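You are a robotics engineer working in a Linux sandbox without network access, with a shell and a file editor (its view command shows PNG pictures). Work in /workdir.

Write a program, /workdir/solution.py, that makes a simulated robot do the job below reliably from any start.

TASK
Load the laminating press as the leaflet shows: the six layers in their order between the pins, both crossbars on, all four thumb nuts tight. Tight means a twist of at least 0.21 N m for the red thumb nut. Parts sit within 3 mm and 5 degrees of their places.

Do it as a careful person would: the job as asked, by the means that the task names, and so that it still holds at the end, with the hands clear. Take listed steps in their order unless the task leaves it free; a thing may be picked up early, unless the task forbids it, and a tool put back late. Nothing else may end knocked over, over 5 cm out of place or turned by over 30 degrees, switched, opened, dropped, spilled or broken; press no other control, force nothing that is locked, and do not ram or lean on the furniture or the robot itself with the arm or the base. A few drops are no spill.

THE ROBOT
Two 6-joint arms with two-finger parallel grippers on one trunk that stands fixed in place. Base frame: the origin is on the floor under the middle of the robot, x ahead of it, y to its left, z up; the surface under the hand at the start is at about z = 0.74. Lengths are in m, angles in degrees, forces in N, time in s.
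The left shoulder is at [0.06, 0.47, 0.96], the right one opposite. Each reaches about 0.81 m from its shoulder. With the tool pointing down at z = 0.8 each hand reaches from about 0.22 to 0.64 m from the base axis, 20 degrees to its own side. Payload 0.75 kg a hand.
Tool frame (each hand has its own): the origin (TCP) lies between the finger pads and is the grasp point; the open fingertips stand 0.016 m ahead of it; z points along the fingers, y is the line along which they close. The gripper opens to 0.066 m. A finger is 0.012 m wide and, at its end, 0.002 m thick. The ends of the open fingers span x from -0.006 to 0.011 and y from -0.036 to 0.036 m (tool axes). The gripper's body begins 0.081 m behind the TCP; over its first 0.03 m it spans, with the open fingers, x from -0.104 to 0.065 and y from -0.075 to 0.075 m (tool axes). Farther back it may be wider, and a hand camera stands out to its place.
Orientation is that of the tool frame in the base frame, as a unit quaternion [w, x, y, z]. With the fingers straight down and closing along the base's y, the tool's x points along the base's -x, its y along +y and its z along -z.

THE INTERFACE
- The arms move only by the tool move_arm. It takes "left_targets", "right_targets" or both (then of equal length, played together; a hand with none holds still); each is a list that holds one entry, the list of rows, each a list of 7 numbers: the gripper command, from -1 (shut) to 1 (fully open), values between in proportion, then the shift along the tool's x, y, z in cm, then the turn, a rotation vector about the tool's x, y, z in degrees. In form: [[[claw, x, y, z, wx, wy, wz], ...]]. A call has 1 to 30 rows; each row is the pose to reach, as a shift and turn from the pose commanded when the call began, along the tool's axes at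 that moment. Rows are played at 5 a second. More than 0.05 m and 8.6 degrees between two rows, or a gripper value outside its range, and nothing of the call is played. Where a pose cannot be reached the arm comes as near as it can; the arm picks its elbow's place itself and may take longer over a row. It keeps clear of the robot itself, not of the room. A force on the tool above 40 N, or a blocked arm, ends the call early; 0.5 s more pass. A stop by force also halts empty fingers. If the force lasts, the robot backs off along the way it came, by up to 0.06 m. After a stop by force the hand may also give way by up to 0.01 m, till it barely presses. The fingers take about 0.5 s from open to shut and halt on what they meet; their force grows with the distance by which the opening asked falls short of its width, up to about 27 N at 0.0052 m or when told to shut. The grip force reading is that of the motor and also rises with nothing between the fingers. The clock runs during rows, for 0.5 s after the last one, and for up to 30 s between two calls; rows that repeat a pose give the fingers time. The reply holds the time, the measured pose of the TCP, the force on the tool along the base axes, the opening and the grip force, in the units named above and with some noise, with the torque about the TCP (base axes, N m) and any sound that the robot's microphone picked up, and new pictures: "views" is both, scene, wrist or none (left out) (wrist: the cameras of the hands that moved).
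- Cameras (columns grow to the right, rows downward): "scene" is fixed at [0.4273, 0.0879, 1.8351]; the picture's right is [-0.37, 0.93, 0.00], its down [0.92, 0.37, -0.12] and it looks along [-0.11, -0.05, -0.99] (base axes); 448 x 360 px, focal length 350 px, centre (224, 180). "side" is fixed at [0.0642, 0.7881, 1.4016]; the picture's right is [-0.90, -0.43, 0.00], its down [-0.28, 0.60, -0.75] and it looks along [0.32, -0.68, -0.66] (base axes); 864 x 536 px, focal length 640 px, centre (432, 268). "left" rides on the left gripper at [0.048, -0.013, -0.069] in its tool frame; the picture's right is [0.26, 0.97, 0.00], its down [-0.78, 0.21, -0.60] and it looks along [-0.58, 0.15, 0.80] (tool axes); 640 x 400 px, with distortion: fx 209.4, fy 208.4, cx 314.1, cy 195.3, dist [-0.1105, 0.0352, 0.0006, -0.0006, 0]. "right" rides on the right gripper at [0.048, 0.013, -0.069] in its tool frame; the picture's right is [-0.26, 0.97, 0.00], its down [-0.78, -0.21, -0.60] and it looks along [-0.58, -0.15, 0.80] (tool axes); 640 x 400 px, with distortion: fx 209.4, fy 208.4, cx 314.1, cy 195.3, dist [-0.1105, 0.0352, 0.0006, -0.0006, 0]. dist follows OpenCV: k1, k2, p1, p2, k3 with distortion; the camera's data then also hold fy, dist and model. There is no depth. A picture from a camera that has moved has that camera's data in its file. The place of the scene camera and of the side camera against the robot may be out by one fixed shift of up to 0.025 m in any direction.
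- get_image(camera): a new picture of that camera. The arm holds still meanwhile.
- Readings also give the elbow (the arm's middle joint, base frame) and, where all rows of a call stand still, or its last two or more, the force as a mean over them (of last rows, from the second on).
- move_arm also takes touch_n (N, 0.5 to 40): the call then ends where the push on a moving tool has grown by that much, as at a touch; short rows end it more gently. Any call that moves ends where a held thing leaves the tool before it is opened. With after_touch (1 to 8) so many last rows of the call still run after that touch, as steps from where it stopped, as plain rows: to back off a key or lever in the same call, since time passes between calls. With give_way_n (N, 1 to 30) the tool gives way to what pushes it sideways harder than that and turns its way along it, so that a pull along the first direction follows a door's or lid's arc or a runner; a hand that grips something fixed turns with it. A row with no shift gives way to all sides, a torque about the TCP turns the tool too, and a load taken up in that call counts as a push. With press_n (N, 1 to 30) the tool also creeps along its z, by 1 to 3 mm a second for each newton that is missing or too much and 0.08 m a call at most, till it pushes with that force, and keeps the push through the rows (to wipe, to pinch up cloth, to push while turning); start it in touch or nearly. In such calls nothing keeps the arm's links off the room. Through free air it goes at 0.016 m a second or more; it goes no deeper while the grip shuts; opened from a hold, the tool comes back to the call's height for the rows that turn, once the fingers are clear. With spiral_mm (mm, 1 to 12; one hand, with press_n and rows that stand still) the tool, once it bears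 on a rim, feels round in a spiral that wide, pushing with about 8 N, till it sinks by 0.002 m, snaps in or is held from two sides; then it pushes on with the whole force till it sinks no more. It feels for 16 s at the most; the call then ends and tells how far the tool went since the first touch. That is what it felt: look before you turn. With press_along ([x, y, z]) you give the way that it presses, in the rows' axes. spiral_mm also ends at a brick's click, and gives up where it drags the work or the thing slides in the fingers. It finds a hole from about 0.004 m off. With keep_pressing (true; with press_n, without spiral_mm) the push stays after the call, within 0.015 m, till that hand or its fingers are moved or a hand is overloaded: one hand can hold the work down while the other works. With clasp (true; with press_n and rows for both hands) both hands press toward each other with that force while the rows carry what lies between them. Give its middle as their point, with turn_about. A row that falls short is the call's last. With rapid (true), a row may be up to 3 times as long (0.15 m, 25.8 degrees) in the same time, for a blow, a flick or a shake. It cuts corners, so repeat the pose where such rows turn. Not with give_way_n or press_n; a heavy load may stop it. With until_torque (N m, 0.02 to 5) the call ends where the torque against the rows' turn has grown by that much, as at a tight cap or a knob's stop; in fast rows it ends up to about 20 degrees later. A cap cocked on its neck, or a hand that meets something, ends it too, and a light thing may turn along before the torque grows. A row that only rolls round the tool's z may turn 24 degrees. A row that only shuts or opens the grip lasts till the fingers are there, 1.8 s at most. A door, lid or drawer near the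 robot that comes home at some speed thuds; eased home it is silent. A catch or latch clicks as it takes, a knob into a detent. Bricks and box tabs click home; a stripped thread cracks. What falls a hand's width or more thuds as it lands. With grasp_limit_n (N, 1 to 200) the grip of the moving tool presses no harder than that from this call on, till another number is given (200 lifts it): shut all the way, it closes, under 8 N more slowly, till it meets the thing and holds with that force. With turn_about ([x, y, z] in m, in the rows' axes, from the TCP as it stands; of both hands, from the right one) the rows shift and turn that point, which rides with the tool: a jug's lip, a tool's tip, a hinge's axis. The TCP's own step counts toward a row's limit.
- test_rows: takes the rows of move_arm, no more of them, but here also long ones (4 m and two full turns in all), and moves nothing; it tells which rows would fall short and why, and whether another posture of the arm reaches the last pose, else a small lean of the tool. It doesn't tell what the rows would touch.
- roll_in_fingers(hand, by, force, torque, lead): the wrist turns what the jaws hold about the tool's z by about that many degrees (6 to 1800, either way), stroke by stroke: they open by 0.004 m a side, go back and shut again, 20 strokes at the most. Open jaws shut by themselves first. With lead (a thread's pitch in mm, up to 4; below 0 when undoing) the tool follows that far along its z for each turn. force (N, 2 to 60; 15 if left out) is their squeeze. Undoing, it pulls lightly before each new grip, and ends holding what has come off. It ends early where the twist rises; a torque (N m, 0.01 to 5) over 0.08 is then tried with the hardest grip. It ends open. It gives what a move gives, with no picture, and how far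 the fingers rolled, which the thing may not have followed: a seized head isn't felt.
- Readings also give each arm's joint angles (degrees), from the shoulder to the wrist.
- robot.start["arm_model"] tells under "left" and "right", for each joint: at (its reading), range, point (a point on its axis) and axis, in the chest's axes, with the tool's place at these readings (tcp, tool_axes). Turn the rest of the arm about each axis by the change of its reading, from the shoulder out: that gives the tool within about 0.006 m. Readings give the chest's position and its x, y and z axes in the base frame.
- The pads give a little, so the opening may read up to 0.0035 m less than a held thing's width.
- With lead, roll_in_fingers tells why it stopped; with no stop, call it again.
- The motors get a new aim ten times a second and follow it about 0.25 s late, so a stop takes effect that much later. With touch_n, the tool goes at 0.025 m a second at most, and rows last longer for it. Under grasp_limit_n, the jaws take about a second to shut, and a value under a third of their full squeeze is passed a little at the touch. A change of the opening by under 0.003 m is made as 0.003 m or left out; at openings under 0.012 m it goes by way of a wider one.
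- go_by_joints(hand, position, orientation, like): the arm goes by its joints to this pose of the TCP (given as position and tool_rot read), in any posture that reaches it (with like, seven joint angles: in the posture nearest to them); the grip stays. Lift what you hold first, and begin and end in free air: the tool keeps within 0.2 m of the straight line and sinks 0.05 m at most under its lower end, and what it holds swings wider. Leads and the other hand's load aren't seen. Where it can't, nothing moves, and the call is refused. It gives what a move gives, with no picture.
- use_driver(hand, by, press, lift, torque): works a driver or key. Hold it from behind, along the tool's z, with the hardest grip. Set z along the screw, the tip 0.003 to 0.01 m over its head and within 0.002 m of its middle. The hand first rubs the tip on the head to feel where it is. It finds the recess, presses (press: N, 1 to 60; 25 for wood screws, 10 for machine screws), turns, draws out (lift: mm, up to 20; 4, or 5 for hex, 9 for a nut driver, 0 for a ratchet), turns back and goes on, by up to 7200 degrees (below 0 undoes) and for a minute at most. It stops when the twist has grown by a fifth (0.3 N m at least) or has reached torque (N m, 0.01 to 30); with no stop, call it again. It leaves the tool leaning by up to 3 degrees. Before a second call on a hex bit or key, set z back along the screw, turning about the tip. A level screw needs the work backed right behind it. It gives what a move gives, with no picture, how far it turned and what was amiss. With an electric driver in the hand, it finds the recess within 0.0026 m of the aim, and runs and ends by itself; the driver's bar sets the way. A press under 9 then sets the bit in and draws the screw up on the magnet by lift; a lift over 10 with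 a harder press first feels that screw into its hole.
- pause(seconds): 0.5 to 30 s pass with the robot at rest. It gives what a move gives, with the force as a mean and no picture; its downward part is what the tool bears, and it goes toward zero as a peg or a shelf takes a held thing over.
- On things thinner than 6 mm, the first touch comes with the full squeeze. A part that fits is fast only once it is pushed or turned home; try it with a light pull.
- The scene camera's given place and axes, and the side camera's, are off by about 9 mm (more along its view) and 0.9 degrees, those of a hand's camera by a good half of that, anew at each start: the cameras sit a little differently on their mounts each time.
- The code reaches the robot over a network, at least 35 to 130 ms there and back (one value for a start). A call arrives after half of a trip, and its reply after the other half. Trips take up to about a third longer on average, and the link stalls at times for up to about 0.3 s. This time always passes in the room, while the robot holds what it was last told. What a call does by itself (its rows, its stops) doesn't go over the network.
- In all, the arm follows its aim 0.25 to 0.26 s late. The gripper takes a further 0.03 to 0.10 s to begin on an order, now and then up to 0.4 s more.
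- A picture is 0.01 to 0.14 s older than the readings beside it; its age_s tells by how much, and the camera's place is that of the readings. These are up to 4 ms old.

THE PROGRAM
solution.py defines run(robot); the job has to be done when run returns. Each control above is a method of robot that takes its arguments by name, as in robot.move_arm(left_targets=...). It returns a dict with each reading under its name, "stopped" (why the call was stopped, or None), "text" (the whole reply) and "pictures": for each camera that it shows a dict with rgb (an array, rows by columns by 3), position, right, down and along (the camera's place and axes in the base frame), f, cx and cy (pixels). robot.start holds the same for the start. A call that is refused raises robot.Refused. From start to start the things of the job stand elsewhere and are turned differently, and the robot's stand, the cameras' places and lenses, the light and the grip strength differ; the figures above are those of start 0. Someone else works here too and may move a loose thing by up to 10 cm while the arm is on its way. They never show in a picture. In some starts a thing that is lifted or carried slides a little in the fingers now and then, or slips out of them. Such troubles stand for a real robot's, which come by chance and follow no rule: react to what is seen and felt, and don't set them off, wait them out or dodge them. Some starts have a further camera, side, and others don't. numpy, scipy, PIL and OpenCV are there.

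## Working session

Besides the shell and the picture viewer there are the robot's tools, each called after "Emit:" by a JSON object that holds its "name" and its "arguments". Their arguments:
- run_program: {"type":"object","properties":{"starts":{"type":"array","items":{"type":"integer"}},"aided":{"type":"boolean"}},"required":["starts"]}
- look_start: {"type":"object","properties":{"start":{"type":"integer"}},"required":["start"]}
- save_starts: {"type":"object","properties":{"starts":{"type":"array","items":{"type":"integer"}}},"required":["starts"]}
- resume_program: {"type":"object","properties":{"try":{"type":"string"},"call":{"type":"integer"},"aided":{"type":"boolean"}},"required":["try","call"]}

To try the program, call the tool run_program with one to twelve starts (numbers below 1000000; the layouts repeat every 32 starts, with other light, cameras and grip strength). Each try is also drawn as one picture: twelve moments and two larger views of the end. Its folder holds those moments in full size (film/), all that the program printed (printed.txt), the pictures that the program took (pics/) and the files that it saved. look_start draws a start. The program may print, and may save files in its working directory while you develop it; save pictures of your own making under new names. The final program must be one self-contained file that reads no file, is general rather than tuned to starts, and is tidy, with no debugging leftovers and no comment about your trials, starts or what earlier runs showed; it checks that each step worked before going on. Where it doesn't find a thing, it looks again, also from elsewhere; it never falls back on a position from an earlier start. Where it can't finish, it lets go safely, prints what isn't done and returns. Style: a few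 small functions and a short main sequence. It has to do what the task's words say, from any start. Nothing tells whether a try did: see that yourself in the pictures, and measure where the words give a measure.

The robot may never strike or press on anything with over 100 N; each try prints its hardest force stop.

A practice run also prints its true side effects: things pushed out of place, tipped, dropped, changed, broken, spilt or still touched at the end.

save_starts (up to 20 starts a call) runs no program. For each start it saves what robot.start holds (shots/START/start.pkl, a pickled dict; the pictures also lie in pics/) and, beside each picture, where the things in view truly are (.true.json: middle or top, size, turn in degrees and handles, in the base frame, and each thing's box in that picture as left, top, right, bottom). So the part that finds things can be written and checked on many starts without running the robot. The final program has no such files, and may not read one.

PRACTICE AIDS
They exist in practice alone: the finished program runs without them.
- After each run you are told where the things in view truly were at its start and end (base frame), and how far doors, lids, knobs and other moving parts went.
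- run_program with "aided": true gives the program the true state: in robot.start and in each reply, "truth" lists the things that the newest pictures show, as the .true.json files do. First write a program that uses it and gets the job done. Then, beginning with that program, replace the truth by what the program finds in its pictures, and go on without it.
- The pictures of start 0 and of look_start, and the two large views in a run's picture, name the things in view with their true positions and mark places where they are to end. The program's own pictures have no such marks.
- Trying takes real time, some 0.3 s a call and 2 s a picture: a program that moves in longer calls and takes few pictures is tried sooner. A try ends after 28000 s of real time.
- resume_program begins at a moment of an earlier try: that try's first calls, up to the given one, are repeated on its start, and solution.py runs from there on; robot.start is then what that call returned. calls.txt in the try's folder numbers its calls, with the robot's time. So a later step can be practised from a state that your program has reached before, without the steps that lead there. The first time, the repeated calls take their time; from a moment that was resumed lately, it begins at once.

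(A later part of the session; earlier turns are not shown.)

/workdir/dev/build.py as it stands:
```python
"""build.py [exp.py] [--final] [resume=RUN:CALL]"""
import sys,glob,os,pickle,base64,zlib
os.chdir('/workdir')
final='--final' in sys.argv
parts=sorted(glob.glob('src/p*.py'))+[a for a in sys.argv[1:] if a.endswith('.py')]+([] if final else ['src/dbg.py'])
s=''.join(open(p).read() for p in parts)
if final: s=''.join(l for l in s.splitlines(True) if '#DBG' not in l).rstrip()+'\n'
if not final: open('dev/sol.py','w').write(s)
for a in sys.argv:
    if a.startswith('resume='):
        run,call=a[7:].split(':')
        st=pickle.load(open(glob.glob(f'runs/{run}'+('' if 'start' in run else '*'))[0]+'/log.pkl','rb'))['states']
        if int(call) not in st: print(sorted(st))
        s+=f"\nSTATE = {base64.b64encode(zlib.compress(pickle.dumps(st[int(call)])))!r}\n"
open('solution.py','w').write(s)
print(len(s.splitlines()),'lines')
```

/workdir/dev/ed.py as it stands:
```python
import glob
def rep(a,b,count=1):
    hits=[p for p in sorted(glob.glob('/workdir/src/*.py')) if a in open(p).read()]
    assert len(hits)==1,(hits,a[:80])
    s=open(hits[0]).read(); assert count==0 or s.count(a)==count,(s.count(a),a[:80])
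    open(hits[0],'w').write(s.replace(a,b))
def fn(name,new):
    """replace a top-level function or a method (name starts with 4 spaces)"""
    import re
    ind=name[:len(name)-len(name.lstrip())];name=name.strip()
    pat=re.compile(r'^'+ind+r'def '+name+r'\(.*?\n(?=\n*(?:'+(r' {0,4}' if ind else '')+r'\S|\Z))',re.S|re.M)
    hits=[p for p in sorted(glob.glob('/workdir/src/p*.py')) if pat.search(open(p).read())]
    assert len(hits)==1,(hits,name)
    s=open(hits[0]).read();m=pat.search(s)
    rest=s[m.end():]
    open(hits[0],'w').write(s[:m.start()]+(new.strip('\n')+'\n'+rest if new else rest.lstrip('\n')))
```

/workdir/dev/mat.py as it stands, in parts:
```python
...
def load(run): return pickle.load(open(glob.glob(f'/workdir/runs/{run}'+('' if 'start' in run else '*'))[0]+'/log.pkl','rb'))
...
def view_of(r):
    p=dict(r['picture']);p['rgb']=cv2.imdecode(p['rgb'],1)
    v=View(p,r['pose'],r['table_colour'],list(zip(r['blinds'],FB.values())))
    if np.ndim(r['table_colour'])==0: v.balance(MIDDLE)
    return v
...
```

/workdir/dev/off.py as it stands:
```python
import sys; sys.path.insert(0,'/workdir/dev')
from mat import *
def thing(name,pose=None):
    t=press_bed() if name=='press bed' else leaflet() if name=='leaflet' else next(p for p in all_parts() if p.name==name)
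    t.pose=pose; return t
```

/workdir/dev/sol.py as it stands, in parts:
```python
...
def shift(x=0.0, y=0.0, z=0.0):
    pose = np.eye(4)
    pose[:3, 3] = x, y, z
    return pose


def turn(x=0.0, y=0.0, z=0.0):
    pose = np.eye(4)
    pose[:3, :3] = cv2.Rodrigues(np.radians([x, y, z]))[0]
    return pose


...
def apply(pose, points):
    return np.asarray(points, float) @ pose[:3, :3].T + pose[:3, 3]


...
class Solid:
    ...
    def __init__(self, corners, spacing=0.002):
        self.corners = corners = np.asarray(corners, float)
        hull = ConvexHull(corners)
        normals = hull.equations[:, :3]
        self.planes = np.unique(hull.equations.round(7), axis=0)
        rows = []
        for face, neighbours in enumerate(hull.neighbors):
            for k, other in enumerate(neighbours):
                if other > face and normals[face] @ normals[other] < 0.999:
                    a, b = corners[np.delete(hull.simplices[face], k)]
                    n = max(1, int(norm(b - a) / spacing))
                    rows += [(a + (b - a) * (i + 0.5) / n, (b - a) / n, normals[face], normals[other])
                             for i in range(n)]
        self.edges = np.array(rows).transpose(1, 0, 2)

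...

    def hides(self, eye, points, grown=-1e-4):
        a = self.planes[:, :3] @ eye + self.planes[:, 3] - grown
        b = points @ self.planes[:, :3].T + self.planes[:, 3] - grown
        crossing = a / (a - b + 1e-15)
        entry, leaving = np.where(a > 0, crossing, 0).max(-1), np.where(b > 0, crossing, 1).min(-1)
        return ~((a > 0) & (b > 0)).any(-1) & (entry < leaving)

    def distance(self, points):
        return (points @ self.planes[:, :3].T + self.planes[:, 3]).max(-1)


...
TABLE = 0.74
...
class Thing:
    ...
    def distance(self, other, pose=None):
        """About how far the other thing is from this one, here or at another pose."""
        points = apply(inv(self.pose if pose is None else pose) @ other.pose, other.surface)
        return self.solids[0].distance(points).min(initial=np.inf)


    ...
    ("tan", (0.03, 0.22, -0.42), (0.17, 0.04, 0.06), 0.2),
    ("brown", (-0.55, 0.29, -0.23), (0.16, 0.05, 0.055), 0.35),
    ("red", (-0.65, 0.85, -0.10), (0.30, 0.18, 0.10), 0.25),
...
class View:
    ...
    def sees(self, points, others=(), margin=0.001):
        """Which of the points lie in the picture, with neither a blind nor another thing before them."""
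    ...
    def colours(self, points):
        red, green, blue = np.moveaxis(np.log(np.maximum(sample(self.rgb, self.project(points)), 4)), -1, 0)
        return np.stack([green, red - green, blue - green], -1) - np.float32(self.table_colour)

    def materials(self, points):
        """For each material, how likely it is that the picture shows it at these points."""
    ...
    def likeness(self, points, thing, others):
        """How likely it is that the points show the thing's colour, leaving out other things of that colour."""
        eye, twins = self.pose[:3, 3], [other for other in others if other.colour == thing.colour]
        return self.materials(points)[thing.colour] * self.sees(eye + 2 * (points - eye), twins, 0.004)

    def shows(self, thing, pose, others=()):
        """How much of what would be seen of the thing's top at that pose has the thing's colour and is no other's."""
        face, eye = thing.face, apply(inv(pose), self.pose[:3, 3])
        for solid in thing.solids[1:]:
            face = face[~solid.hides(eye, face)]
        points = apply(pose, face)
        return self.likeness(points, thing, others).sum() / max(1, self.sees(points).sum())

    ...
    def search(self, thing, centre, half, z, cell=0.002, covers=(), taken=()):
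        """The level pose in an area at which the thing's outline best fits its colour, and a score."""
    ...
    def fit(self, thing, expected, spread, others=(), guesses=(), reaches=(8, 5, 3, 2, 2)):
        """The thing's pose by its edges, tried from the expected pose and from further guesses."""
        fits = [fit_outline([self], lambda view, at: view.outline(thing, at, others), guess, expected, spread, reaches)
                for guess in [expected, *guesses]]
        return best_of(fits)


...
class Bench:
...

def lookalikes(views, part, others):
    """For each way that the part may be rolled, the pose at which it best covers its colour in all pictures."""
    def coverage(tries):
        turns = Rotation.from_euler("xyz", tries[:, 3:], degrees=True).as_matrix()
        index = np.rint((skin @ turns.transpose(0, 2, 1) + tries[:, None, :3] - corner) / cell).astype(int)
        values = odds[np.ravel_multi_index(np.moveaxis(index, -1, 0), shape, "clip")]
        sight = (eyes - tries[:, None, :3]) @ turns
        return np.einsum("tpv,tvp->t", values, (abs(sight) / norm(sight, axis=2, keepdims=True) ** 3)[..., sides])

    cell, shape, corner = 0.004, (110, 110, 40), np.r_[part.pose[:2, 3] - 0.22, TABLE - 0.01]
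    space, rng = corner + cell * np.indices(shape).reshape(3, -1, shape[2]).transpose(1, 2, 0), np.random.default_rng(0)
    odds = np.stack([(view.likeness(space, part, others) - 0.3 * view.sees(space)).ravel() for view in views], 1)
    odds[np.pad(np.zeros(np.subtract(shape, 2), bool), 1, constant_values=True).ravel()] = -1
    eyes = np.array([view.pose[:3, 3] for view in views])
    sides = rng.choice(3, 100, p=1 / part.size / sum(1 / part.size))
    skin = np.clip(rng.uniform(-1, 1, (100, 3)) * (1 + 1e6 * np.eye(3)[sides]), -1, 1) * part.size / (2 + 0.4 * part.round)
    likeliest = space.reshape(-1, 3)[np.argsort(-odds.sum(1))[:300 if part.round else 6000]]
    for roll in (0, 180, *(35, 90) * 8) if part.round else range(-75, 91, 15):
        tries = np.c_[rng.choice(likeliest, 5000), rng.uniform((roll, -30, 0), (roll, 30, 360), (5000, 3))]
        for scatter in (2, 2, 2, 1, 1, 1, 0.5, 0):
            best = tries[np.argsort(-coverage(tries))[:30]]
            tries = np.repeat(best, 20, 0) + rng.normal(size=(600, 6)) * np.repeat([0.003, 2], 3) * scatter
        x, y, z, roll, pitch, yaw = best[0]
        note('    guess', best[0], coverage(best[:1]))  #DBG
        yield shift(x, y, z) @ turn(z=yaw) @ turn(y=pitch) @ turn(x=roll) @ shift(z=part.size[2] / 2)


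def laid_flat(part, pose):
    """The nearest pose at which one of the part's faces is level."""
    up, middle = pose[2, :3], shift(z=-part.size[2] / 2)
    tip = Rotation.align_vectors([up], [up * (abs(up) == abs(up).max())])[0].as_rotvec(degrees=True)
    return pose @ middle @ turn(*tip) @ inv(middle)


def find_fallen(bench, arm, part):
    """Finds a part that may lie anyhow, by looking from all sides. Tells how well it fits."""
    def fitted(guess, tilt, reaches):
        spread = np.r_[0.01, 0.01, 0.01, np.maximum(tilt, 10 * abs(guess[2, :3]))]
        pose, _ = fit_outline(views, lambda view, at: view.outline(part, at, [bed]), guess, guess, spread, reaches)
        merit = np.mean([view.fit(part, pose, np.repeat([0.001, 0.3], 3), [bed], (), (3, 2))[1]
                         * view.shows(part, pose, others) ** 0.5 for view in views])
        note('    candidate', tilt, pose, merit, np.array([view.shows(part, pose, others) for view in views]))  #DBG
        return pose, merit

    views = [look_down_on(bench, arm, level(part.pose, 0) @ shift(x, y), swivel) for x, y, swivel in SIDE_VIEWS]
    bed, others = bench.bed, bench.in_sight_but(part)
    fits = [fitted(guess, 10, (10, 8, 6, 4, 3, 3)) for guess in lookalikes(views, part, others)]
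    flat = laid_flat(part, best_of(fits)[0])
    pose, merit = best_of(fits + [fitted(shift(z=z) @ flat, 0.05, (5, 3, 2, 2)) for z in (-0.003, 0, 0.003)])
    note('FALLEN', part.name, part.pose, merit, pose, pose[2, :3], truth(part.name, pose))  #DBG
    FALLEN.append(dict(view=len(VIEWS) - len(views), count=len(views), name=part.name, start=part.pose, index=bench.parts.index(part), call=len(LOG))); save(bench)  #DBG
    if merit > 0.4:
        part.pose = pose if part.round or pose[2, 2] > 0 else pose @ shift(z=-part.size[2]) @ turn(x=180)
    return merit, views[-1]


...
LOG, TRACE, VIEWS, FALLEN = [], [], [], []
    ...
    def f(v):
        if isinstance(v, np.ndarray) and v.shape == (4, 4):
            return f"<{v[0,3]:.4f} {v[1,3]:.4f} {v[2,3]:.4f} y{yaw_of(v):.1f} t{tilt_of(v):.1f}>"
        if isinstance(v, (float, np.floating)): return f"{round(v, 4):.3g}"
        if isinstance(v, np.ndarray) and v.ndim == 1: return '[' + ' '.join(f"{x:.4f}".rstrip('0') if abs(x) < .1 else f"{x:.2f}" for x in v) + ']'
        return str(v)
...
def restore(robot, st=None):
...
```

```bash
cd /workdir && cat > dev/t.py <<'EOF'
import sys; sys.path.insert(0,'/workdir/dev')
from off import *
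import sol
for run,vi in (('23',74),('21',25),('31',25),('31',62),('8',60)):
    L=load('039_start'+run);f=next(f for f in L['fallen'] if f['view']==vi)
    sol.LOG[:]=L['log'][:f['call']]
    b=restore(None,L['states'][f['call']]);p=b.parts[f['index']];p.pose=f['start']
    V=[view_of(v) for v in L['views'][vi:vi+5]];it=iter(V);sol.look_down_on=lambda *a:next(it)
    m,_=find_fallen(b,None,p)
    for v in V:
        pts=apply(p.pose,p.face*.8);pts=pts[v.sees(pts)];c=v.colours(pts[None])[0];M=v.materials(pts[None])
        print(p.name[:6],np.percentile(c,[20,50,80],axis=0).T.round(2).tolist(),{k:round(float(x.mean()),2) for k,x in M.items() if x.mean()>.1})
EOF
python3 dev/t.py | sed 's/0000*[0-9]*//g; s/9999*[0-9]*//g' | cut -c1-200
```

```text
white  [[0.11, 0.17, 0.22], [0.0, 0.0, 0.01], [0.01, 0.02, 0.02]] {'table': 0.59, 'white': 0.34}
white  [[0.21, 0.27, 0.32], [-0.0, 0.0, 0.01], [0.01, 0.01, 0.02]] {'table': 0.19, 'white': 0.77}
white  [[0.17, 0.22, 0.25], [0.0, 0.01, 0.02], [0.01, 0.01, 0.02]] {'table': 0.4, 'white': 0.56}
white  [[0.1, 0.18, 0.23], [0.0, 0.0, 0.01], [0.01, 0.02, 0.02]] {'table': 0.56, 'white': 0.37}
white  [[0.01, 0.09, 0.12], [0.0, 0.01, 0.01], [0.01, 0.01, 0.02]] {'table': 0.9}
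cork p [[-0.57, -0.53, -0.49], [0.33, 0.34, 0.36], [-0.58, -0.55, -0.52]] {'tan': 0.11}
cork p [[-0.07, -0.02, 0.02], [0.17, 0.21, 0.22], [-0.35, -0.34, -0.29]] {'tan': 0.92}
cork p [[-0.65, -0.31, 0.16], [0.21, 0.29, 0.36], [-0.55, -0.46, -0.38]] {'tan': 0.55}
cork p [[-0.12, 0.08, 0.14], [0.2, 0.22, 0.25], [-0.44, -0.4, -0.37]] {'tan': 0.96}
cork p [[-0.09, -0.0, 0.05], [0.17, 0.21, 0.22], [-0.38, -0.36, -0.29]] {'tan': 0.92}
cork p [[-0.57, -0.51, -0.49], [0.35, 0.36, 0.36], [-0.57, -0.55, -0.54]] {}
cork p [[-0.2, -0.18, -0.15], [0.26, 0.26, 0.27], [-0.48, -0.46, -0.45]] {'tan': 0.97}
cork p [[-0.83, -0.34, -0.11], [0.22, 0.26, 0.37], [-0.56, -0.46, -0.41]] {'tan': 0.55}
cork p [[-0.15, 0.03, 0.07], [0.22, 0.23, 0.26], [-0.45, -0.43, -0.41]] {'tan': 0.95}
cork p [[0.02, 0.08, 0.12], [0.22, 0.22, 0.23], [-0.41, -0.4, -0.39]] {'tan': 1.0}
green  [[-0.18, -0.15, -0.12], [-0.26, -0.24, -0.22], [-0.32, -0.31, -0.3]] {'green': 0.96}
green  [[-0.26, -0.22, -0.2], [-0.29, -0.28, -0.27], [-0.32, -0.31, -0.3]] {'green': 0.92}
green  [[-0.21, -0.16, -0.14], [-0.28, -0.27, -0.27], [-0.31, -0.3, -0.3]] {'green': 0.95}
green  [[-0.2, -0.16, -0.14], [-0.29, -0.28, -0.27], [-0.31, -0.3, -0.3]] {'green': 0.95}
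green  [[-0.35, -0.3, -0.29], [-0.3, -0.29, -0.27], [-0.32, -0.31, -0.31]] {'green': 0.89}
plywoo [[0.03, 0.09, 0.14], [0.05, 0.07, 0.08], [-0.11, -0.09, -0.07]] {'table': 0.11, 'floor': 0.37, 'plywood': 0.13, 'brown': 0.16}
plywoo [[0.3, 0.35, 0.37], [0.09, 0.11, 0.11], [-0.16, -0.15, -0.13]] {'plywood': 0.87}
plywoo [[-0.39, -0.3, -0.2], [0.01, 0.14, 0.16], [-0.32, -0.28, -0.02]] {'black': 0.27, 'tan': 0.39, 'brown': 0.13}
plywoo [[0.11, 0.15, 0.2], [0.07, 0.08, 0.08], [-0.11, -0.1, -0.09]] {'floor': 0.35, 'plywood': 0.28, 'brown': 0.16}
plywoo [[0.2, 0.25, 0.3], [0.09, 0.1, 0.11], [-0.16, -0.14, -0.13]] {'floor': 0.1, 'plywood': 0.77}
```

```bash
cd /workdir && cat > /tmp/e.py <<'EOF'
import sys; sys.path.insert(0,'/workdir/dev')
from ed import *
fn('lookalikes','''def coverage_of(views, part, others, rng):
    """A function that scores tries (x, y, z, roll, pitch, yaw) by how much of the part's colour they cover in the
    pictures, and the places where that colour is likeliest."""
    def coverage(tries):
        turns = Rotation.from_euler("xyz", tries[:, 3:], degrees=True).as_matrix()
        index = np.rint((skin @ turns.transpose(0, 2, 1) + tries[:, None, :3] - corner) / cell).astype(int)
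        values = odds[np.ravel_multi_index(np.moveaxis(index, -1, 0), shape, "clip")]
        sight = (eyes - tries[:, None, :3]) @ turns
        return np.einsum("tpv,tvp->t", values, (abs(sight) / norm(sight, axis=2, keepdims=True) ** 3)[..., sides])

    cell, shape, corner = 0.004, (110, 110, 40), np.r_[part.pose[:2, 3] - 0.22, TABLE - 0.01]
    space = corner + cell * np.moveaxis(np.indices(shape), 0, -1)
    odds = np.stack([(view.likeness(space, part, others) - 0.3 * view.sees(space)).ravel() for view in views], 1)
    odds[~np.pad(np.ones(np.subtract(shape, 2), bool), 1).ravel()] = -1
    eyes, sides = np.array([view.pose[:3, 3] for view in views]), rng.choice(3, 100, p=1 / part.size / sum(1 / part.size))
    skin = np.clip(rng.uniform(-1, 1, (100, 3)) * (1 + 1e6 * np.eye(3)[sides]), -1, 1) * part.size / (2 + 0.4 * part.round)
    return coverage, space.reshape(-1, 3)[np.argsort(-odds.sum(1))[:300 if part.round else 6000]]


def lookalikes(views, part, others):
    """For each way that the part may be rolled, the pose near that which best covers its colour."""
    rng = np.random.default_rng(0)
    coverage, places = coverage_of(views, part, others, rng)
    for roll in (0, 180, *(35, 90) * 8) if part.round else range(-75, 91, 15):
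        tries = np.c_[rng.choice(places, 5000), rng.uniform((roll, -30, 0), (roll, 30, 360), (5000, 3))]
        for scatter in (2, 2, 2, 1, 1, 1, 0.5, 0):
            best = tries[np.argsort(-coverage(tries))[:30]]
            tries = np.repeat(best, 20, 0) + rng.normal(size=(600, 6)) * np.repeat([0.003, 2], 3) * scatter
        x, y, z, roll, pitch, yaw = best[0]
        yield shift(x, y, z) @ turn(z=yaw) @ turn(y=pitch) @ turn(x=roll) @ shift(z=part.size[2] / 2)
''')
rep('''        merit = np.mean([view.fit(part, pose, np.repeat([0.001, 0.3], 3), [bed], (), (3, 2))[1]
                         * view.shows(part, pose, others) ** 0.5 for view in views])
''','''        points = apply(pose, part.surface)
        sunk = min(bed.solids[0].distance(apply(inv(bed.pose), points)).min(), points[:, 2].min() - TABLE) < -0.008
        edges = np.mean([view.fit(part, pose, np.repeat([0.001, 0.3], 3), [bed], (), (3, 2))[1] for view in views])
        merit = edges * max(view.shows(part, pose, others) for view in views) ** 0.5 * (not sunk)
''')
rep('''    ("brown",''','''    ("tan", (-0.55, 0.35, -0.55), (0.15, 0.04, 0.06), 0),
    ("brown",''')
EOF
python3 /tmp/e.py && python3 dev/build.py; (python3 dev/ff.py 039_start{3,5,8,10,12,16} > /tmp/a.txt & python3 dev/ff.py 039_start{19,21,23,26,29,31} > /tmp/b.txt; wait); cat /tmp/a.txt /tmp/b.txt | awk '/BAD/ {print; next} {n++; for(i=3;i<=NF;i++) if ($i ~ /^0\.[0-9]+$/) {s=s" "$i; break}} END {print n, s}'
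```

```text
1716 lines
039_start5 52 green ba 0.83 [0. 0. 2.] tilt 0 10 BAD
039_start5 62 green ba 0.88 [ 1. -1.  2.] tilt 0 9 BAD
039_start26 75 black ca 0.71 [  60.  263. -139.] tilt 0 0 BAD
039_start31 52 black ca 0.91 [  9.  24. -11.] tilt 0 15 BAD
55  0.95 0.95 0.85 0.91 0.74 0.95 0.86 0.96 0.85 0.73 0.83 0.86 0.96 0.96 0.74 0.82 0.82 0.91 0.84 0.95 0.82 0.95 0.85 0.93 0.88 0.79 0.96 0.98 0.94 0.88 0.95 0.9 0.92 0.91 0.95 0.94 0.64 0.97 0.77 0.9 0.97 0.86 0.87 0.95 0.91 0.96 0.96 0.81 0.82 0.99 0.9 0.79 0.74 0.68
```

```bash
cd /workdir && (python3 dev/ff.py 028_start{101,111,113,114,115,116} > /tmp/a.txt & python3 dev/ff.py 028_start{120,121,86,98} 037_start{111,114,86,225,238,213,300,307,315,318,324,340} > /tmp/b.txt; wait); cat /tmp/a.txt /tmp/b.txt | awk '/BAD|thumb/ {print; next} {n++; for(i=3;i<=NF;i++) if ($i ~ /^0\.[0-9]+$/) {s=s" "$i; break}} END {print n, s}'
```

```text
028_start101 102 thumb nu 0.89 [-3. -1. -2.] tilt 0 1 
028_start115 118 thumb nu 0.66 [-6.  4. -3.] tilt 90 -11 BAD
028_start120 78 crossbar 0.87 [ 1. -3.  1.] tilt 180 13 BAD
028_start121 115 thumb nu 0.65 [ 4.  5. -1.] tilt 90 0 
028_start86 107 thumb nu 0.93 [-5.  2. -1.] tilt 164 -1 
028_start98 87 crossbar 0.89 [ 3. -0. -0.] tilt 0 12 BAD
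37  0.91 0.93 0.89 0.79 0.96 0.92 0.9 0.92 0.95 0.95 0.92 0.92 0.93 0.9 0.91 0.97 0.91 0.89 0.95 0.82 0.95 0.97 0.9 0.95 0.91 0.95 0.87 0.91 0.82 0.94 0.98 0.88 0.88 0.89 0.92 0.93 0.9
```

```bash
cd /workdir && V=1 python3 dev/ff1.py 028_start115:118 028_start120:78 028_start98:87 | cut -c1-100 | awk '!/candidate/ || $8>0.6'; cp pics/a.png pics/b.png;  V=1 python3 dev/ff1.py 31:52 31:194 | cut -c1-100 | awk '!/candidate/ || $8>0.6'; python3 -c "
import cv2,numpy as np
a=cv2.imread('/workdir/pics/a.png');b=cv2.imread('/workdir/pics/b.png')
b=np.pad(b,((0,0),(0,a.shape[1]-b.shape[1]),(0,0)))
cv2.imwrite('/workdir/pics/a.png',np.vstack([b[:748],a[:374]]))"
```

```text
028_start115:118 thumb nu 0.66 [-6.  4. -3.] tilt 90 -11 6s BAD
    candidate 10 <0.5511 0.1813 0.7537 y31.8 t79.3> 0.621 [0.30 0.97 0.94]
    candidate 10 <0.5511 0.1813 0.7540 y31.0 t79.0> 0.656 [0.29 0.98 0.94]
    candidate 0.05 <0.5499 0.1835 0.7520 y37.8 t90.0> 0.607 [0.90 0.99 0.99]
FALLEN thumb nut <0.5460 0.1900 0.7580 y0.0 t0.0> 0.656 <0.5511 0.1813 0.7540 y31.0 t79.0> [-0.37 0.
028_start120:78 crossbar 0.87 [ 1. -3.  1.] tilt 180 13 4s BAD
    candidate 10 <0.5801 -0.1397 0.7589 y66.0 t11.7> 0.825 [0.83 0.82 0.81]
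    candidate 10 <0.5800 -0.1397 0.7592 y66.0 t12.9> 0.87 [0.83 0.82 0.81]
    candidate 10 <0.5800 -0.1397 0.7591 y66.1 t12.7> 0.867 [0.83 0.82 0.81]
    candidate 10 <0.5800 -0.1397 0.7592 y66.0 t12.6> 0.859 [0.83 0.82 0.81]
    candidate 10 <0.5801 -0.1398 0.7591 y-113.9 t13.1> 0.868 [0.83 0.82 0.81]
    candidate 10 <0.5801 -0.1397 0.7592 y-114.0 t13.2> 0.866 [0.83 0.82 0.81]
    candidate 10 <0.5801 -0.1397 0.7592 y-114.0 t11.6> 0.822 [0.83 0.82 0.81]
    candidate 10 <0.5801 -0.1397 0.7591 y-114.0 t11.6> 0.822 [0.83 0.82 0.81]
    candidate 10 <0.5801 -0.1397 0.7591 y-114.0 t11.7> 0.82 [0.83 0.82 0.81]
    candidate 10 <0.5801 -0.1397 0.7588 y-113.9 t11.6> 0.822 [0.83 0.82 0.81]
    candidate 0.05 <0.5801 -0.1399 0.7594 y66.0 t0.0> 0.849 [0.84 0.84 0.84]
    candidate 0.05 <0.5801 -0.1399 0.7594 y66.0 t0.0> 0.848 [0.84 0.84 0.84]
    candidate 0.05 <0.5801 -0.1399 0.7594 y66.1 t0.0> 0.85 [0.84 0.84 0.84]
FALLEN crossbar <0.5780 -0.1410 0.7580 y66.0 t0.0> 0.87 <0.5800 -0.1397 0.7592 y66.0 t12.9> [-0.0017
028_start98:87 crossbar 0.89 [ 3. -0. -0.] tilt 0 12 4s BAD
    candidate 10 <0.4122 0.0199 0.7576 y90.7 t12.3> 0.891 [0.78 0.80 0.77]
    candidate 10 <0.4122 0.0199 0.7576 y90.7 t12.0> 0.892 [0.78 0.80 0.77]
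    candidate 10 <0.4122 0.0199 0.7575 y90.6 t12.2> 0.892 [0.78 0.80 0.77]
    candidate 10 <0.4122 0.0199 0.7576 y90.7 t12.1> 0.892 [0.78 0.80 0.77]
    candidate 10 <0.4122 0.0199 0.7576 y-89.3 t11.3> 0.891 [0.78 0.80 0.77]
    candidate 10 <0.4122 0.0199 0.7576 y-89.3 t11.2> 0.89 [0.78 0.80 0.77]
    candidate 10 <0.4122 0.0199 0.7577 y-89.3 t11.6> 0.888 [0.78 0.80 0.77]
    candidate 10 <0.4122 0.0199 0.7575 y-89.3 t11.8> 0.892 [0.78 0.80 0.78]
    candidate 10 <0.4122 0.0199 0.7575 y-89.4 t12.3> 0.893 [0.78 0.80 0.77]
    candidate 0.05 <0.4124 0.0199 0.7576 y-89.3 t0.0> 0.874 [0.82 0.80 0.82]
    candidate 0.05 <0.4124 0.0199 0.7576 y-89.3 t0.0> 0.872 [0.82 0.80 0.82]
    candidate 0.05 <0.4124 0.0199 0.7576 y-89.3 t0.0> 0.874 [0.82 0.80 0.82]
FALLEN crossbar <0.4100 0.0180 0.7580 y90.0 t0.0> 0.893 <0.4122 0.0199 0.7575 y-89.4 t12.3> [0.0063 
31:52 black ca 0.91 [  9.  24. -11.] tilt 0 15 6s BAD
    candidate 10 <0.4365 -0.2982 0.7665 y166.6 t15.8> 0.775 [0.91 0.78 0.69 0.76 0.76]
    candidate 10 <0.4365 -0.2982 0.7664 y166.6 t15.7> 0.774 [0.91 0.78 0.69 0.76 0.76]
    candidate 10 <0.4376 -0.2936 0.7626 y-13.4 t14.9> 0.912 [0.93 0.86 0.84 0.85 0.86]
    candidate 10 <0.4376 -0.2936 0.7626 y-13.4 t14.9> 0.913 [0.93 0.86 0.84 0.85 0.86]
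    candidate 10 <0.4376 -0.2936 0.7626 y-13.4 t14.9> 0.913 [0.93 0.86 0.84 0.85 0.86]
    candidate 10 <0.4376 -0.2936 0.7626 y-13.4 t14.9> 0.912 [0.93 0.86 0.84 0.85 0.86]
    candidate 10 <0.4371 -0.2977 0.7651 y-13.2 t3.5> 0.657 [0.91 0.79 0.71 0.77 0.77]
FALLEN black caul <0.4470 -0.2956 0.7604 y166.3 t14.6> 0.913 <0.4376 -0.2936 0.7626 y-13.4 t14.9> [0
31:194 cork pad 0.68 [ 3. -0.  4.] tilt 162 0 6s 
    candidate 10 <0.3952 0.0121 0.8112 y107.9 t17.8> 0.682 [0.15 0.53 0.80 0.82 0.76]
    candidate 10 <0.3964 0.0097 0.8130 y108.6 t17.0> 0.617 [0.14 0.45 0.81 0.77 0.70]
FALLEN cork pad <0.4395 0.1666 0.7473 y173.1 t56.2> 0.682 <0.3952 0.0121 0.8112 y107.9 t17.8> [0.048
```

View /workdir/pics/a.png

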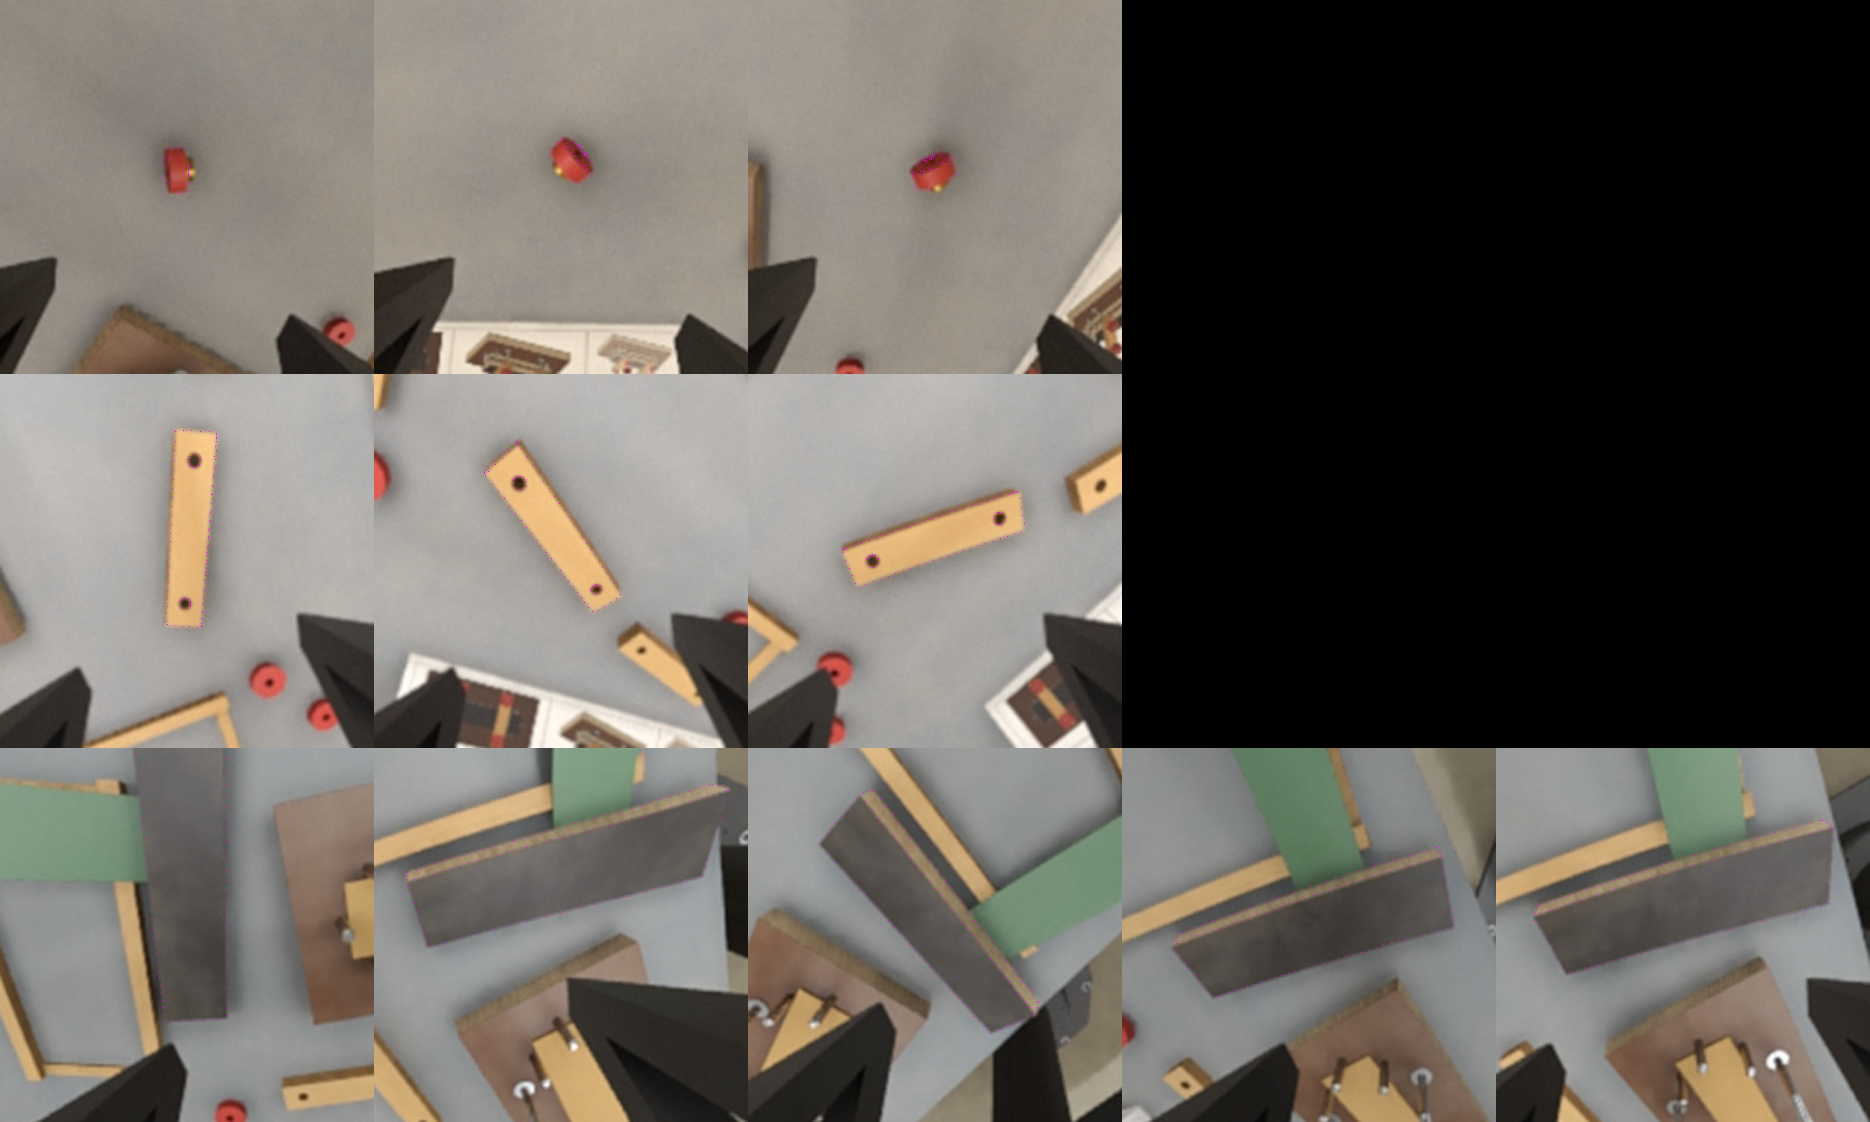

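```bash
cd /workdir && cat > /tmp/e.py <<'EOF'
import sys; sys.path.insert(0,'/workdir/dev')
from ed import *
rep('''        hull = ConvexHull(corners)
''','''        self.hull = hull = ConvexHull(corners)
''')
rep('''    def hides(self, eye''','''    def scatter(self, count, rng):
        """Points strewn evenly over the faces, and the normals there."""
        a, b, c = triangles = self.corners[self.hull.simplices.T]
        areas = norm(np.cross(b - a, c - a), axis=1)
        faces, shares = rng.choice(len(areas), count, p=areas / areas.sum()), rng.dirichlet((1, 1, 1), count)
        return np.einsum("kpi,pk->pi", triangles[:, faces], shares), self.hull.equations[faces, :3]

    def hides(self, eye''')
fn('coverage_of','')
fn('lookalikes','''class ColourSearch:
    """Seeks the poses at which a part covers most of its colour, and least of others, in several pictures."""
    CELL, SHAPE = 0.004, (110, 110, 40)

    def __init__(self, views, part, others):
        self.rng, self.corner = np.random.default_rng(0), np.r_[part.pose[:2, 3] - 0.22, TABLE - 0.01]
        space = self.corner + self.CELL * np.moveaxis(np.indices(self.SHAPE), 0, -1)
        odds = np.stack([view.likeness(space, part, others) - 0.3 * view.sees(space) for view in views], -1)
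        odds[[0, -1]] = odds[:, [0, -1]] = odds[:, :, [0, -1]] = -1
        self.odds, self.eyes = odds.reshape(-1, len(views)), np.array([view.pose[:3, 3] for view in views])
        self.places = space.reshape(-1, 3)[np.argsort(-self.odds.sum(1))[:300 if part.round else 6000]]
        self.skin, self.normals = part.solids[0].scatter(120, self.rng)

    def score(self, tries):
        """Each try is x, y, z, roll, pitch and yaw."""
        turns, places = Rotation.from_euler("xyz", tries[:, 3:], degrees=True).as_matrix(), tries[:, None, :3]
        index = np.rint((self.skin @ turns.transpose(0, 2, 1) + places - self.corner) / self.CELL).astype(int)
        odds = self.odds[np.ravel_multi_index(np.moveaxis(index, -1, 0), self.SHAPE, "clip")]
        sight = (self.eyes - places) @ turns
        return np.einsum("tpv,tvp->t", odds, abs(sight @ self.normals.T) / norm(sight, axis=2, keepdims=True) ** 3)

    def pose_near(self, roll):
        tries = np.c_[self.rng.choice(self.places, 5000), self.rng.uniform((roll, -30, 0), (roll, 30, 360), (5000, 3))]
        for spread in (2, 2, 2, 1, 1, 1, 0.5, 0):
            best = tries[np.argsort(-self.score(tries))[:30]]
            tries = np.repeat(best, 20, 0) + self.rng.normal(size=(600, 6)) * np.repeat([0.003, 2], 3) * spread
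        x, y, z, roll, pitch, yaw = tries[0]
        return shift(x, y, z) @ turn(z=yaw) @ turn(y=pitch) @ turn(x=roll)
''')
rep('''    fits = [fitted(guess, 10, (10, 8, 6, 4, 3, 3)) for guess in lookalikes(views, part, others)]
''','''    search, rolls = ColourSearch(views, part, others), (0, 180, *(35, 90) * 8) if part.round else range(-75, 91, 15)
    fits = [fitted(search.pose_near(roll), 10, (10, 8, 6, 4, 3, 3)) for roll in rolls]
''')
rep('''* (not sunk)
''','''* (not sunk) + 0.04 * (tilt < 1)
''')
EOF
python3 /tmp/e.py && python3 dev/build.py;  V=1 python3 dev/ff1.py 028_start115:118 028_start121:115 028_start86:107 028_start101:102 | cut -c1-100 | awk '!/candidate/ || $8>0.6'
```

```text
1722 lines
028_start115:118 thumb nu 0.65 [-6.  4. -3.] tilt 90 -11 6s BAD
    candidate 10 <0.5509 0.1816 0.7542 y39.2 t80.3> 0.607 [0.40 0.98 0.96]
    candidate 10 <0.5507 0.1818 0.7543 y37.6 t81.2> 0.605 [0.50 0.99 0.96]
    candidate 10 <0.5513 0.1813 0.7538 y41.2 t79.0> 0.649 [0.29 0.98 0.96]
    candidate 10 <0.5500 0.1837 0.7533 y39.5 t89.1> 0.613 [0.91 0.99 0.98]
    candidate 10 <0.5512 0.1814 0.7540 y38.5 t79.2> 0.639 [0.30 0.98 0.95]
    candidate 10 <0.5512 0.1814 0.7538 y41.0 t79.2> 0.655 [0.31 0.98 0.96]
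    candidate 10 <0.5509 0.1817 0.7543 y40.7 t80.1> 0.63 [0.42 0.98 0.96]
    candidate 0.05 <0.5499 0.1836 0.7523 y38.2 t90.0> 0.644 [0.91 0.99 0.99]
FALLEN thumb nut <0.5460 0.1900 0.7580 y0.0 t0.0> 0.655 <0.5512 0.1814 0.7538 y41.0 t79.2> [0.41 0.8
028_start121:115 thumb nu 0.91 [ 1. -1. -1.] tilt 90 0 6s 
    candidate 10 <0.4886 0.0633 0.7543 y-31.1 t89.8> 0.646 [0.96 0.57 0.98]
    candidate 10 <0.4886 0.0633 0.7545 y-30.5 t90.0> 0.658 [0.96 0.54 0.98]
    candidate 10 <0.4886 0.0633 0.7548 y-30.4 t90.0> 0.647 [0.95 0.55 0.98]
    candidate 10 <0.4886 0.0633 0.7544 y-30.8 t89.9> 0.651 [0.96 0.56 0.98]
    candidate 10 <0.4939 0.0722 0.7538 y146.2 t82.2> 0.735 [0.99 0.99 0.99]
    candidate 10 <0.4947 0.0735 0.7538 y148.7 t89.4> 0.87 [0.98 1.00 0.98]
    candidate 10 <0.4885 0.0633 0.7548 y-30.6 t89.8> 0.652 [0.95 0.52 0.98]
    candidate 0.05 <0.4948 0.0735 0.7534 y148.6 t90.0> 0.899 [0.98 1.00 0.97]
    candidate 0.05 <0.4948 0.0735 0.7536 y148.6 t90.0> 0.907 [0.98 1.00 0.97]
    candidate 0.05 <0.4948 0.0735 0.7536 y148.6 t90.0> 0.891 [0.98 1.00 0.97]
FALLEN thumb nut <0.4920 0.0700 0.7580 y0.0 t0.0> 0.907 <0.4948 0.0735 0.7536 y148.6 t90.0> [0. 1.00
028_start86:107 thumb nu 0.7 [-6.  2. -9.] tilt 164 -164 6s BAD
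    candidate 10 <0.4375 0.3944 0.7541 y-79.7 t3.8> 0.662 [0.56 0.58 0.58]
    candidate 10 <0.4374 0.3945 0.7533 y-97.6 t6.7> 0.641 [0.56 0.56 0.57]
    candidate 10 <0.4372 0.3943 0.7539 y-78.6 t2.3> 0.642 [0.55 0.58 0.59]
    candidate 10 <0.4373 0.3943 0.7535 y-80.2 t1.2> 0.671 [0.56 0.58 0.59]
    candidate 10 <0.4373 0.3942 0.7533 y-44.0 t1.2> 0.67 [0.58 0.59 0.59]
    candidate 10 <0.4372 0.3945 0.7536 y-81.8 t7.5> 0.633 [0.55 0.58 0.59]
    candidate 10 <0.4373 0.3944 0.7532 y-85.7 t6.6> 0.63 [0.55 0.57 0.58]
    candidate 10 <0.4373 0.3945 0.7537 y-104.2 t6.7> 0.645 [0.55 0.56 0.56]
    candidate 0.05 <0.4374 0.3942 0.7532 y-80.5 t0.0> 0.703 [0.56 0.58 0.58]
    candidate 0.05 <0.4374 0.3942 0.7533 y-80.5 t0.0> 0.702 [0.56 0.58 0.58]
    candidate 0.05 <0.4374 0.3942 0.7534 y-80.5 t0.0> 0.695 [0.56 0.58 0.58]
FALLEN thumb nut <0.4350 0.3910 0.7580 y0.0 t0.0> 0.703 <0.4374 0.3942 0.7532 y-80.5 t0.0> [0. -0. 1
028_start101:102 thumb nu 0.92 [-3. -2. -3.] tilt 0 0 7s 
    candidate 10 <0.5196 -0.2933 0.7554 y91.0 t3.0> 0.888 [1.00 1.00 1.00]
    candidate 10 <0.5194 -0.2935 0.7558 y-97.7 t6.0> 0.898 [1.00 1.00 1.00]
    candidate 10 <0.5196 -0.2936 0.7557 y-65.1 t7.4> 0.903 [1.00 1.00 1.00]
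    candidate 10 <0.5195 -0.2938 0.7555 y10.4 t12.5> 0.83 [1.00 1.00 0.99]
    candidate 10 <0.5194 -0.2938 0.7554 y3.4 t12.6> 0.833 [1.00 1.00 0.99]
    candidate 10 <0.5195 -0.2935 0.7559 y-76.0 t5.8> 0.887 [1.00 1.00 1.00]
    candidate 10 <0.5194 -0.2936 0.7554 y-19.4 t9.9> 0.871 [1.00 1.00 0.99]
    candidate 10 <0.5200 -0.2934 0.7560 y136.4 t6.6> 0.817 [1.00 1.00 1.00]
    candidate 10 <0.5197 -0.2937 0.7558 y-29.9 t8.9> 0.885 [1.00 1.00 1.00]
    candidate 0.05 <0.5198 -0.2933 0.7550 y-64.6 t0.0> 0.923 [1.00 1.00 1.00]
    candidate 0.05 <0.5198 -0.2933 0.7552 y-64.6 t0.0> 0.912 [1.00 1.00 1.00]
    candidate 0.05 <0.5198 -0.2933 0.7553 y-64.6 t0.0> 0.915 [1.00 1.00 1.00]
FALLEN thumb nut <0.5190 -0.2900 0.7580 y0.0 t0.0> 0.923 <0.5198 -0.2933 0.7550 y-64.6 t0.0> [-0. 0.
```

```bash
cd /workdir && cat > /tmp/e.py <<'EOF'
import sys; sys.path.insert(0,'/workdir/dev')
from ed import *
rep('''    search, rolls = ColourSearch(views, part, others), (0, 180, *(35, 90) * 8) if part.round else range(-75, 91, 15)
    fits = [fitted(search.pose_near(roll), 10, (10, 8, 6, 4, 3, 3)) for roll in rolls]
''','''    guesses = list(map(ColourSearch(views, part, others).pose_near, range(-75, 91, 15)))
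    fits = [fitted(pose, 10, (4, 3, 3, 2, 2) if part.round else (10, 8, 6, 4, 3, 3))
            for guess in guesses for pose in (guess, turned_over(part, guess)) if part.round or pose[2, 2] > -0.2]
''')
rep('''def laid_flat(''','''def turned_over(part, pose):
    return pose @ shift(z=part.solids[0].corners[:, 2].min()) @ turn(x=180)


def laid_flat(''')
rep('''pose @ shift(z=-part.size[2]) @ turn(x=180)''','''turned_over(part, pose)''')
EOF
python3 /tmp/e.py && python3 dev/build.py;  V=1 python3 dev/ff1.py 028_start115:118 028_start121:115 028_start86:107 028_start101:102 | cut -c1-100 | awk '!/candidate/ || ($8>0.65 && c++<22)'
```

```text
1727 lines
028_start115:118 thumb nu 0.89 [-4.  2. -2.] tilt 90 0 6s 
    candidate 10 <0.5421 0.1931 0.7531 y-142.0 t89.1> 0.836 [0.98 0.94 0.90]
    candidate 10 <0.5422 0.1931 0.7532 y38.4 t89.2> 0.838 [0.98 0.95 0.89]
    candidate 0.05 <0.5423 0.1930 0.7525 y38.1 t90.0> 0.891 [0.98 0.94 0.89]
    candidate 0.05 <0.5422 0.1930 0.7526 y38.3 t90.0> 0.884 [0.98 0.94 0.89]
    candidate 0.05 <0.5422 0.1931 0.7527 y38.2 t90.0> 0.888 [0.98 0.94 0.89]
FALLEN thumb nut <0.5460 0.1900 0.7580 y0.0 t0.0> 0.891 <0.5423 0.1930 0.7525 y38.1 t90.0> [0. -1.00
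028_start121:115 thumb nu 0.91 [ 1. -1. -1.] tilt 90 0 6s 
    candidate 10 <0.4948 0.0734 0.7535 y148.4 t89.3> 0.85 [0.99 1.00 0.98]
    candidate 10 <0.4940 0.0720 0.7538 y145.1 t82.0> 0.748 [0.99 0.99 1.00]
    candidate 0.05 <0.4948 0.0734 0.7534 y148.7 t90.0> 0.885 [0.98 1.00 0.97]
    candidate 0.05 <0.4948 0.0735 0.7536 y148.6 t90.0> 0.907 [0.98 1.00 0.97]
    candidate 0.05 <0.4948 0.0735 0.7536 y148.7 t90.0> 0.898 [0.98 1.00 0.97]
FALLEN thumb nut <0.4920 0.0700 0.7580 y0.0 t0.0> 0.907 <0.4948 0.0735 0.7536 y148.6 t90.0> [0. 1.00
028_start86:107 thumb nu 0.79 [-6.  2. -2.] tilt 164 4 6s 
    candidate 10 <0.4376 0.3946 0.7539 y-46.3 t7.9> 0.654 [0.57 0.58 0.57]
    candidate 10 <0.4360 0.3934 0.7427 y-48.9 t12.4> 0.787 [0.91 0.99 0.96]
    candidate 10 <0.4374 0.3944 0.7541 y-84.6 t3.3> 0.655 [0.56 0.58 0.57]
    candidate 10 <0.4374 0.3945 0.7541 y-80.6 t4.0> 0.668 [0.56 0.58 0.59]
    candidate 0.05 <0.4376 0.3942 0.7406 y-48.5 t0.0> 0.668 [0.97 0.79 0.86]
    candidate 0.05 <0.4376 0.3942 0.7408 y-48.5 t0.0> 0.675 [0.96 0.79 0.87]
    candidate 0.05 <0.4376 0.3942 0.7409 y-48.5 t0.0> 0.67 [0.96 0.79 0.87]
FALLEN thumb nut <0.4350 0.3910 0.7580 y0.0 t0.0> 0.787 <0.4360 0.3934 0.7427 y-48.9 t12.4> [-0.0701
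028_start101:102 thumb nu 0.91 [-3. -1. -3.] tilt 0 0 6s 
    candidate 10 <0.5194 -0.2937 0.7551 y-177.4 t11.1> 0.865 [1.00 1.00 0.99]
    candidate 10 <0.5195 -0.2936 0.7551 y138.2 t8.3> 0.9 [1.00 1.00 1.00]
    candidate 10 <0.5195 -0.2934 0.7553 y64.0 t4.9> 0.878 [1.00 1.00 1.00]
    candidate 10 <0.5199 -0.2935 0.7556 y-10.6 t6.3> 0.881 [1.00 1.00 1.00]
    candidate 10 <0.5195 -0.2934 0.7554 y104.5 t4.4> 0.887 [1.00 1.00 1.00]
FALLEN thumb nut <0.5190 -0.2900 0.7580 y0.0 t0.0> 0.911 <0.5198 -0.2933 0.7552 y138.9 t0.0> [0. -0.
```

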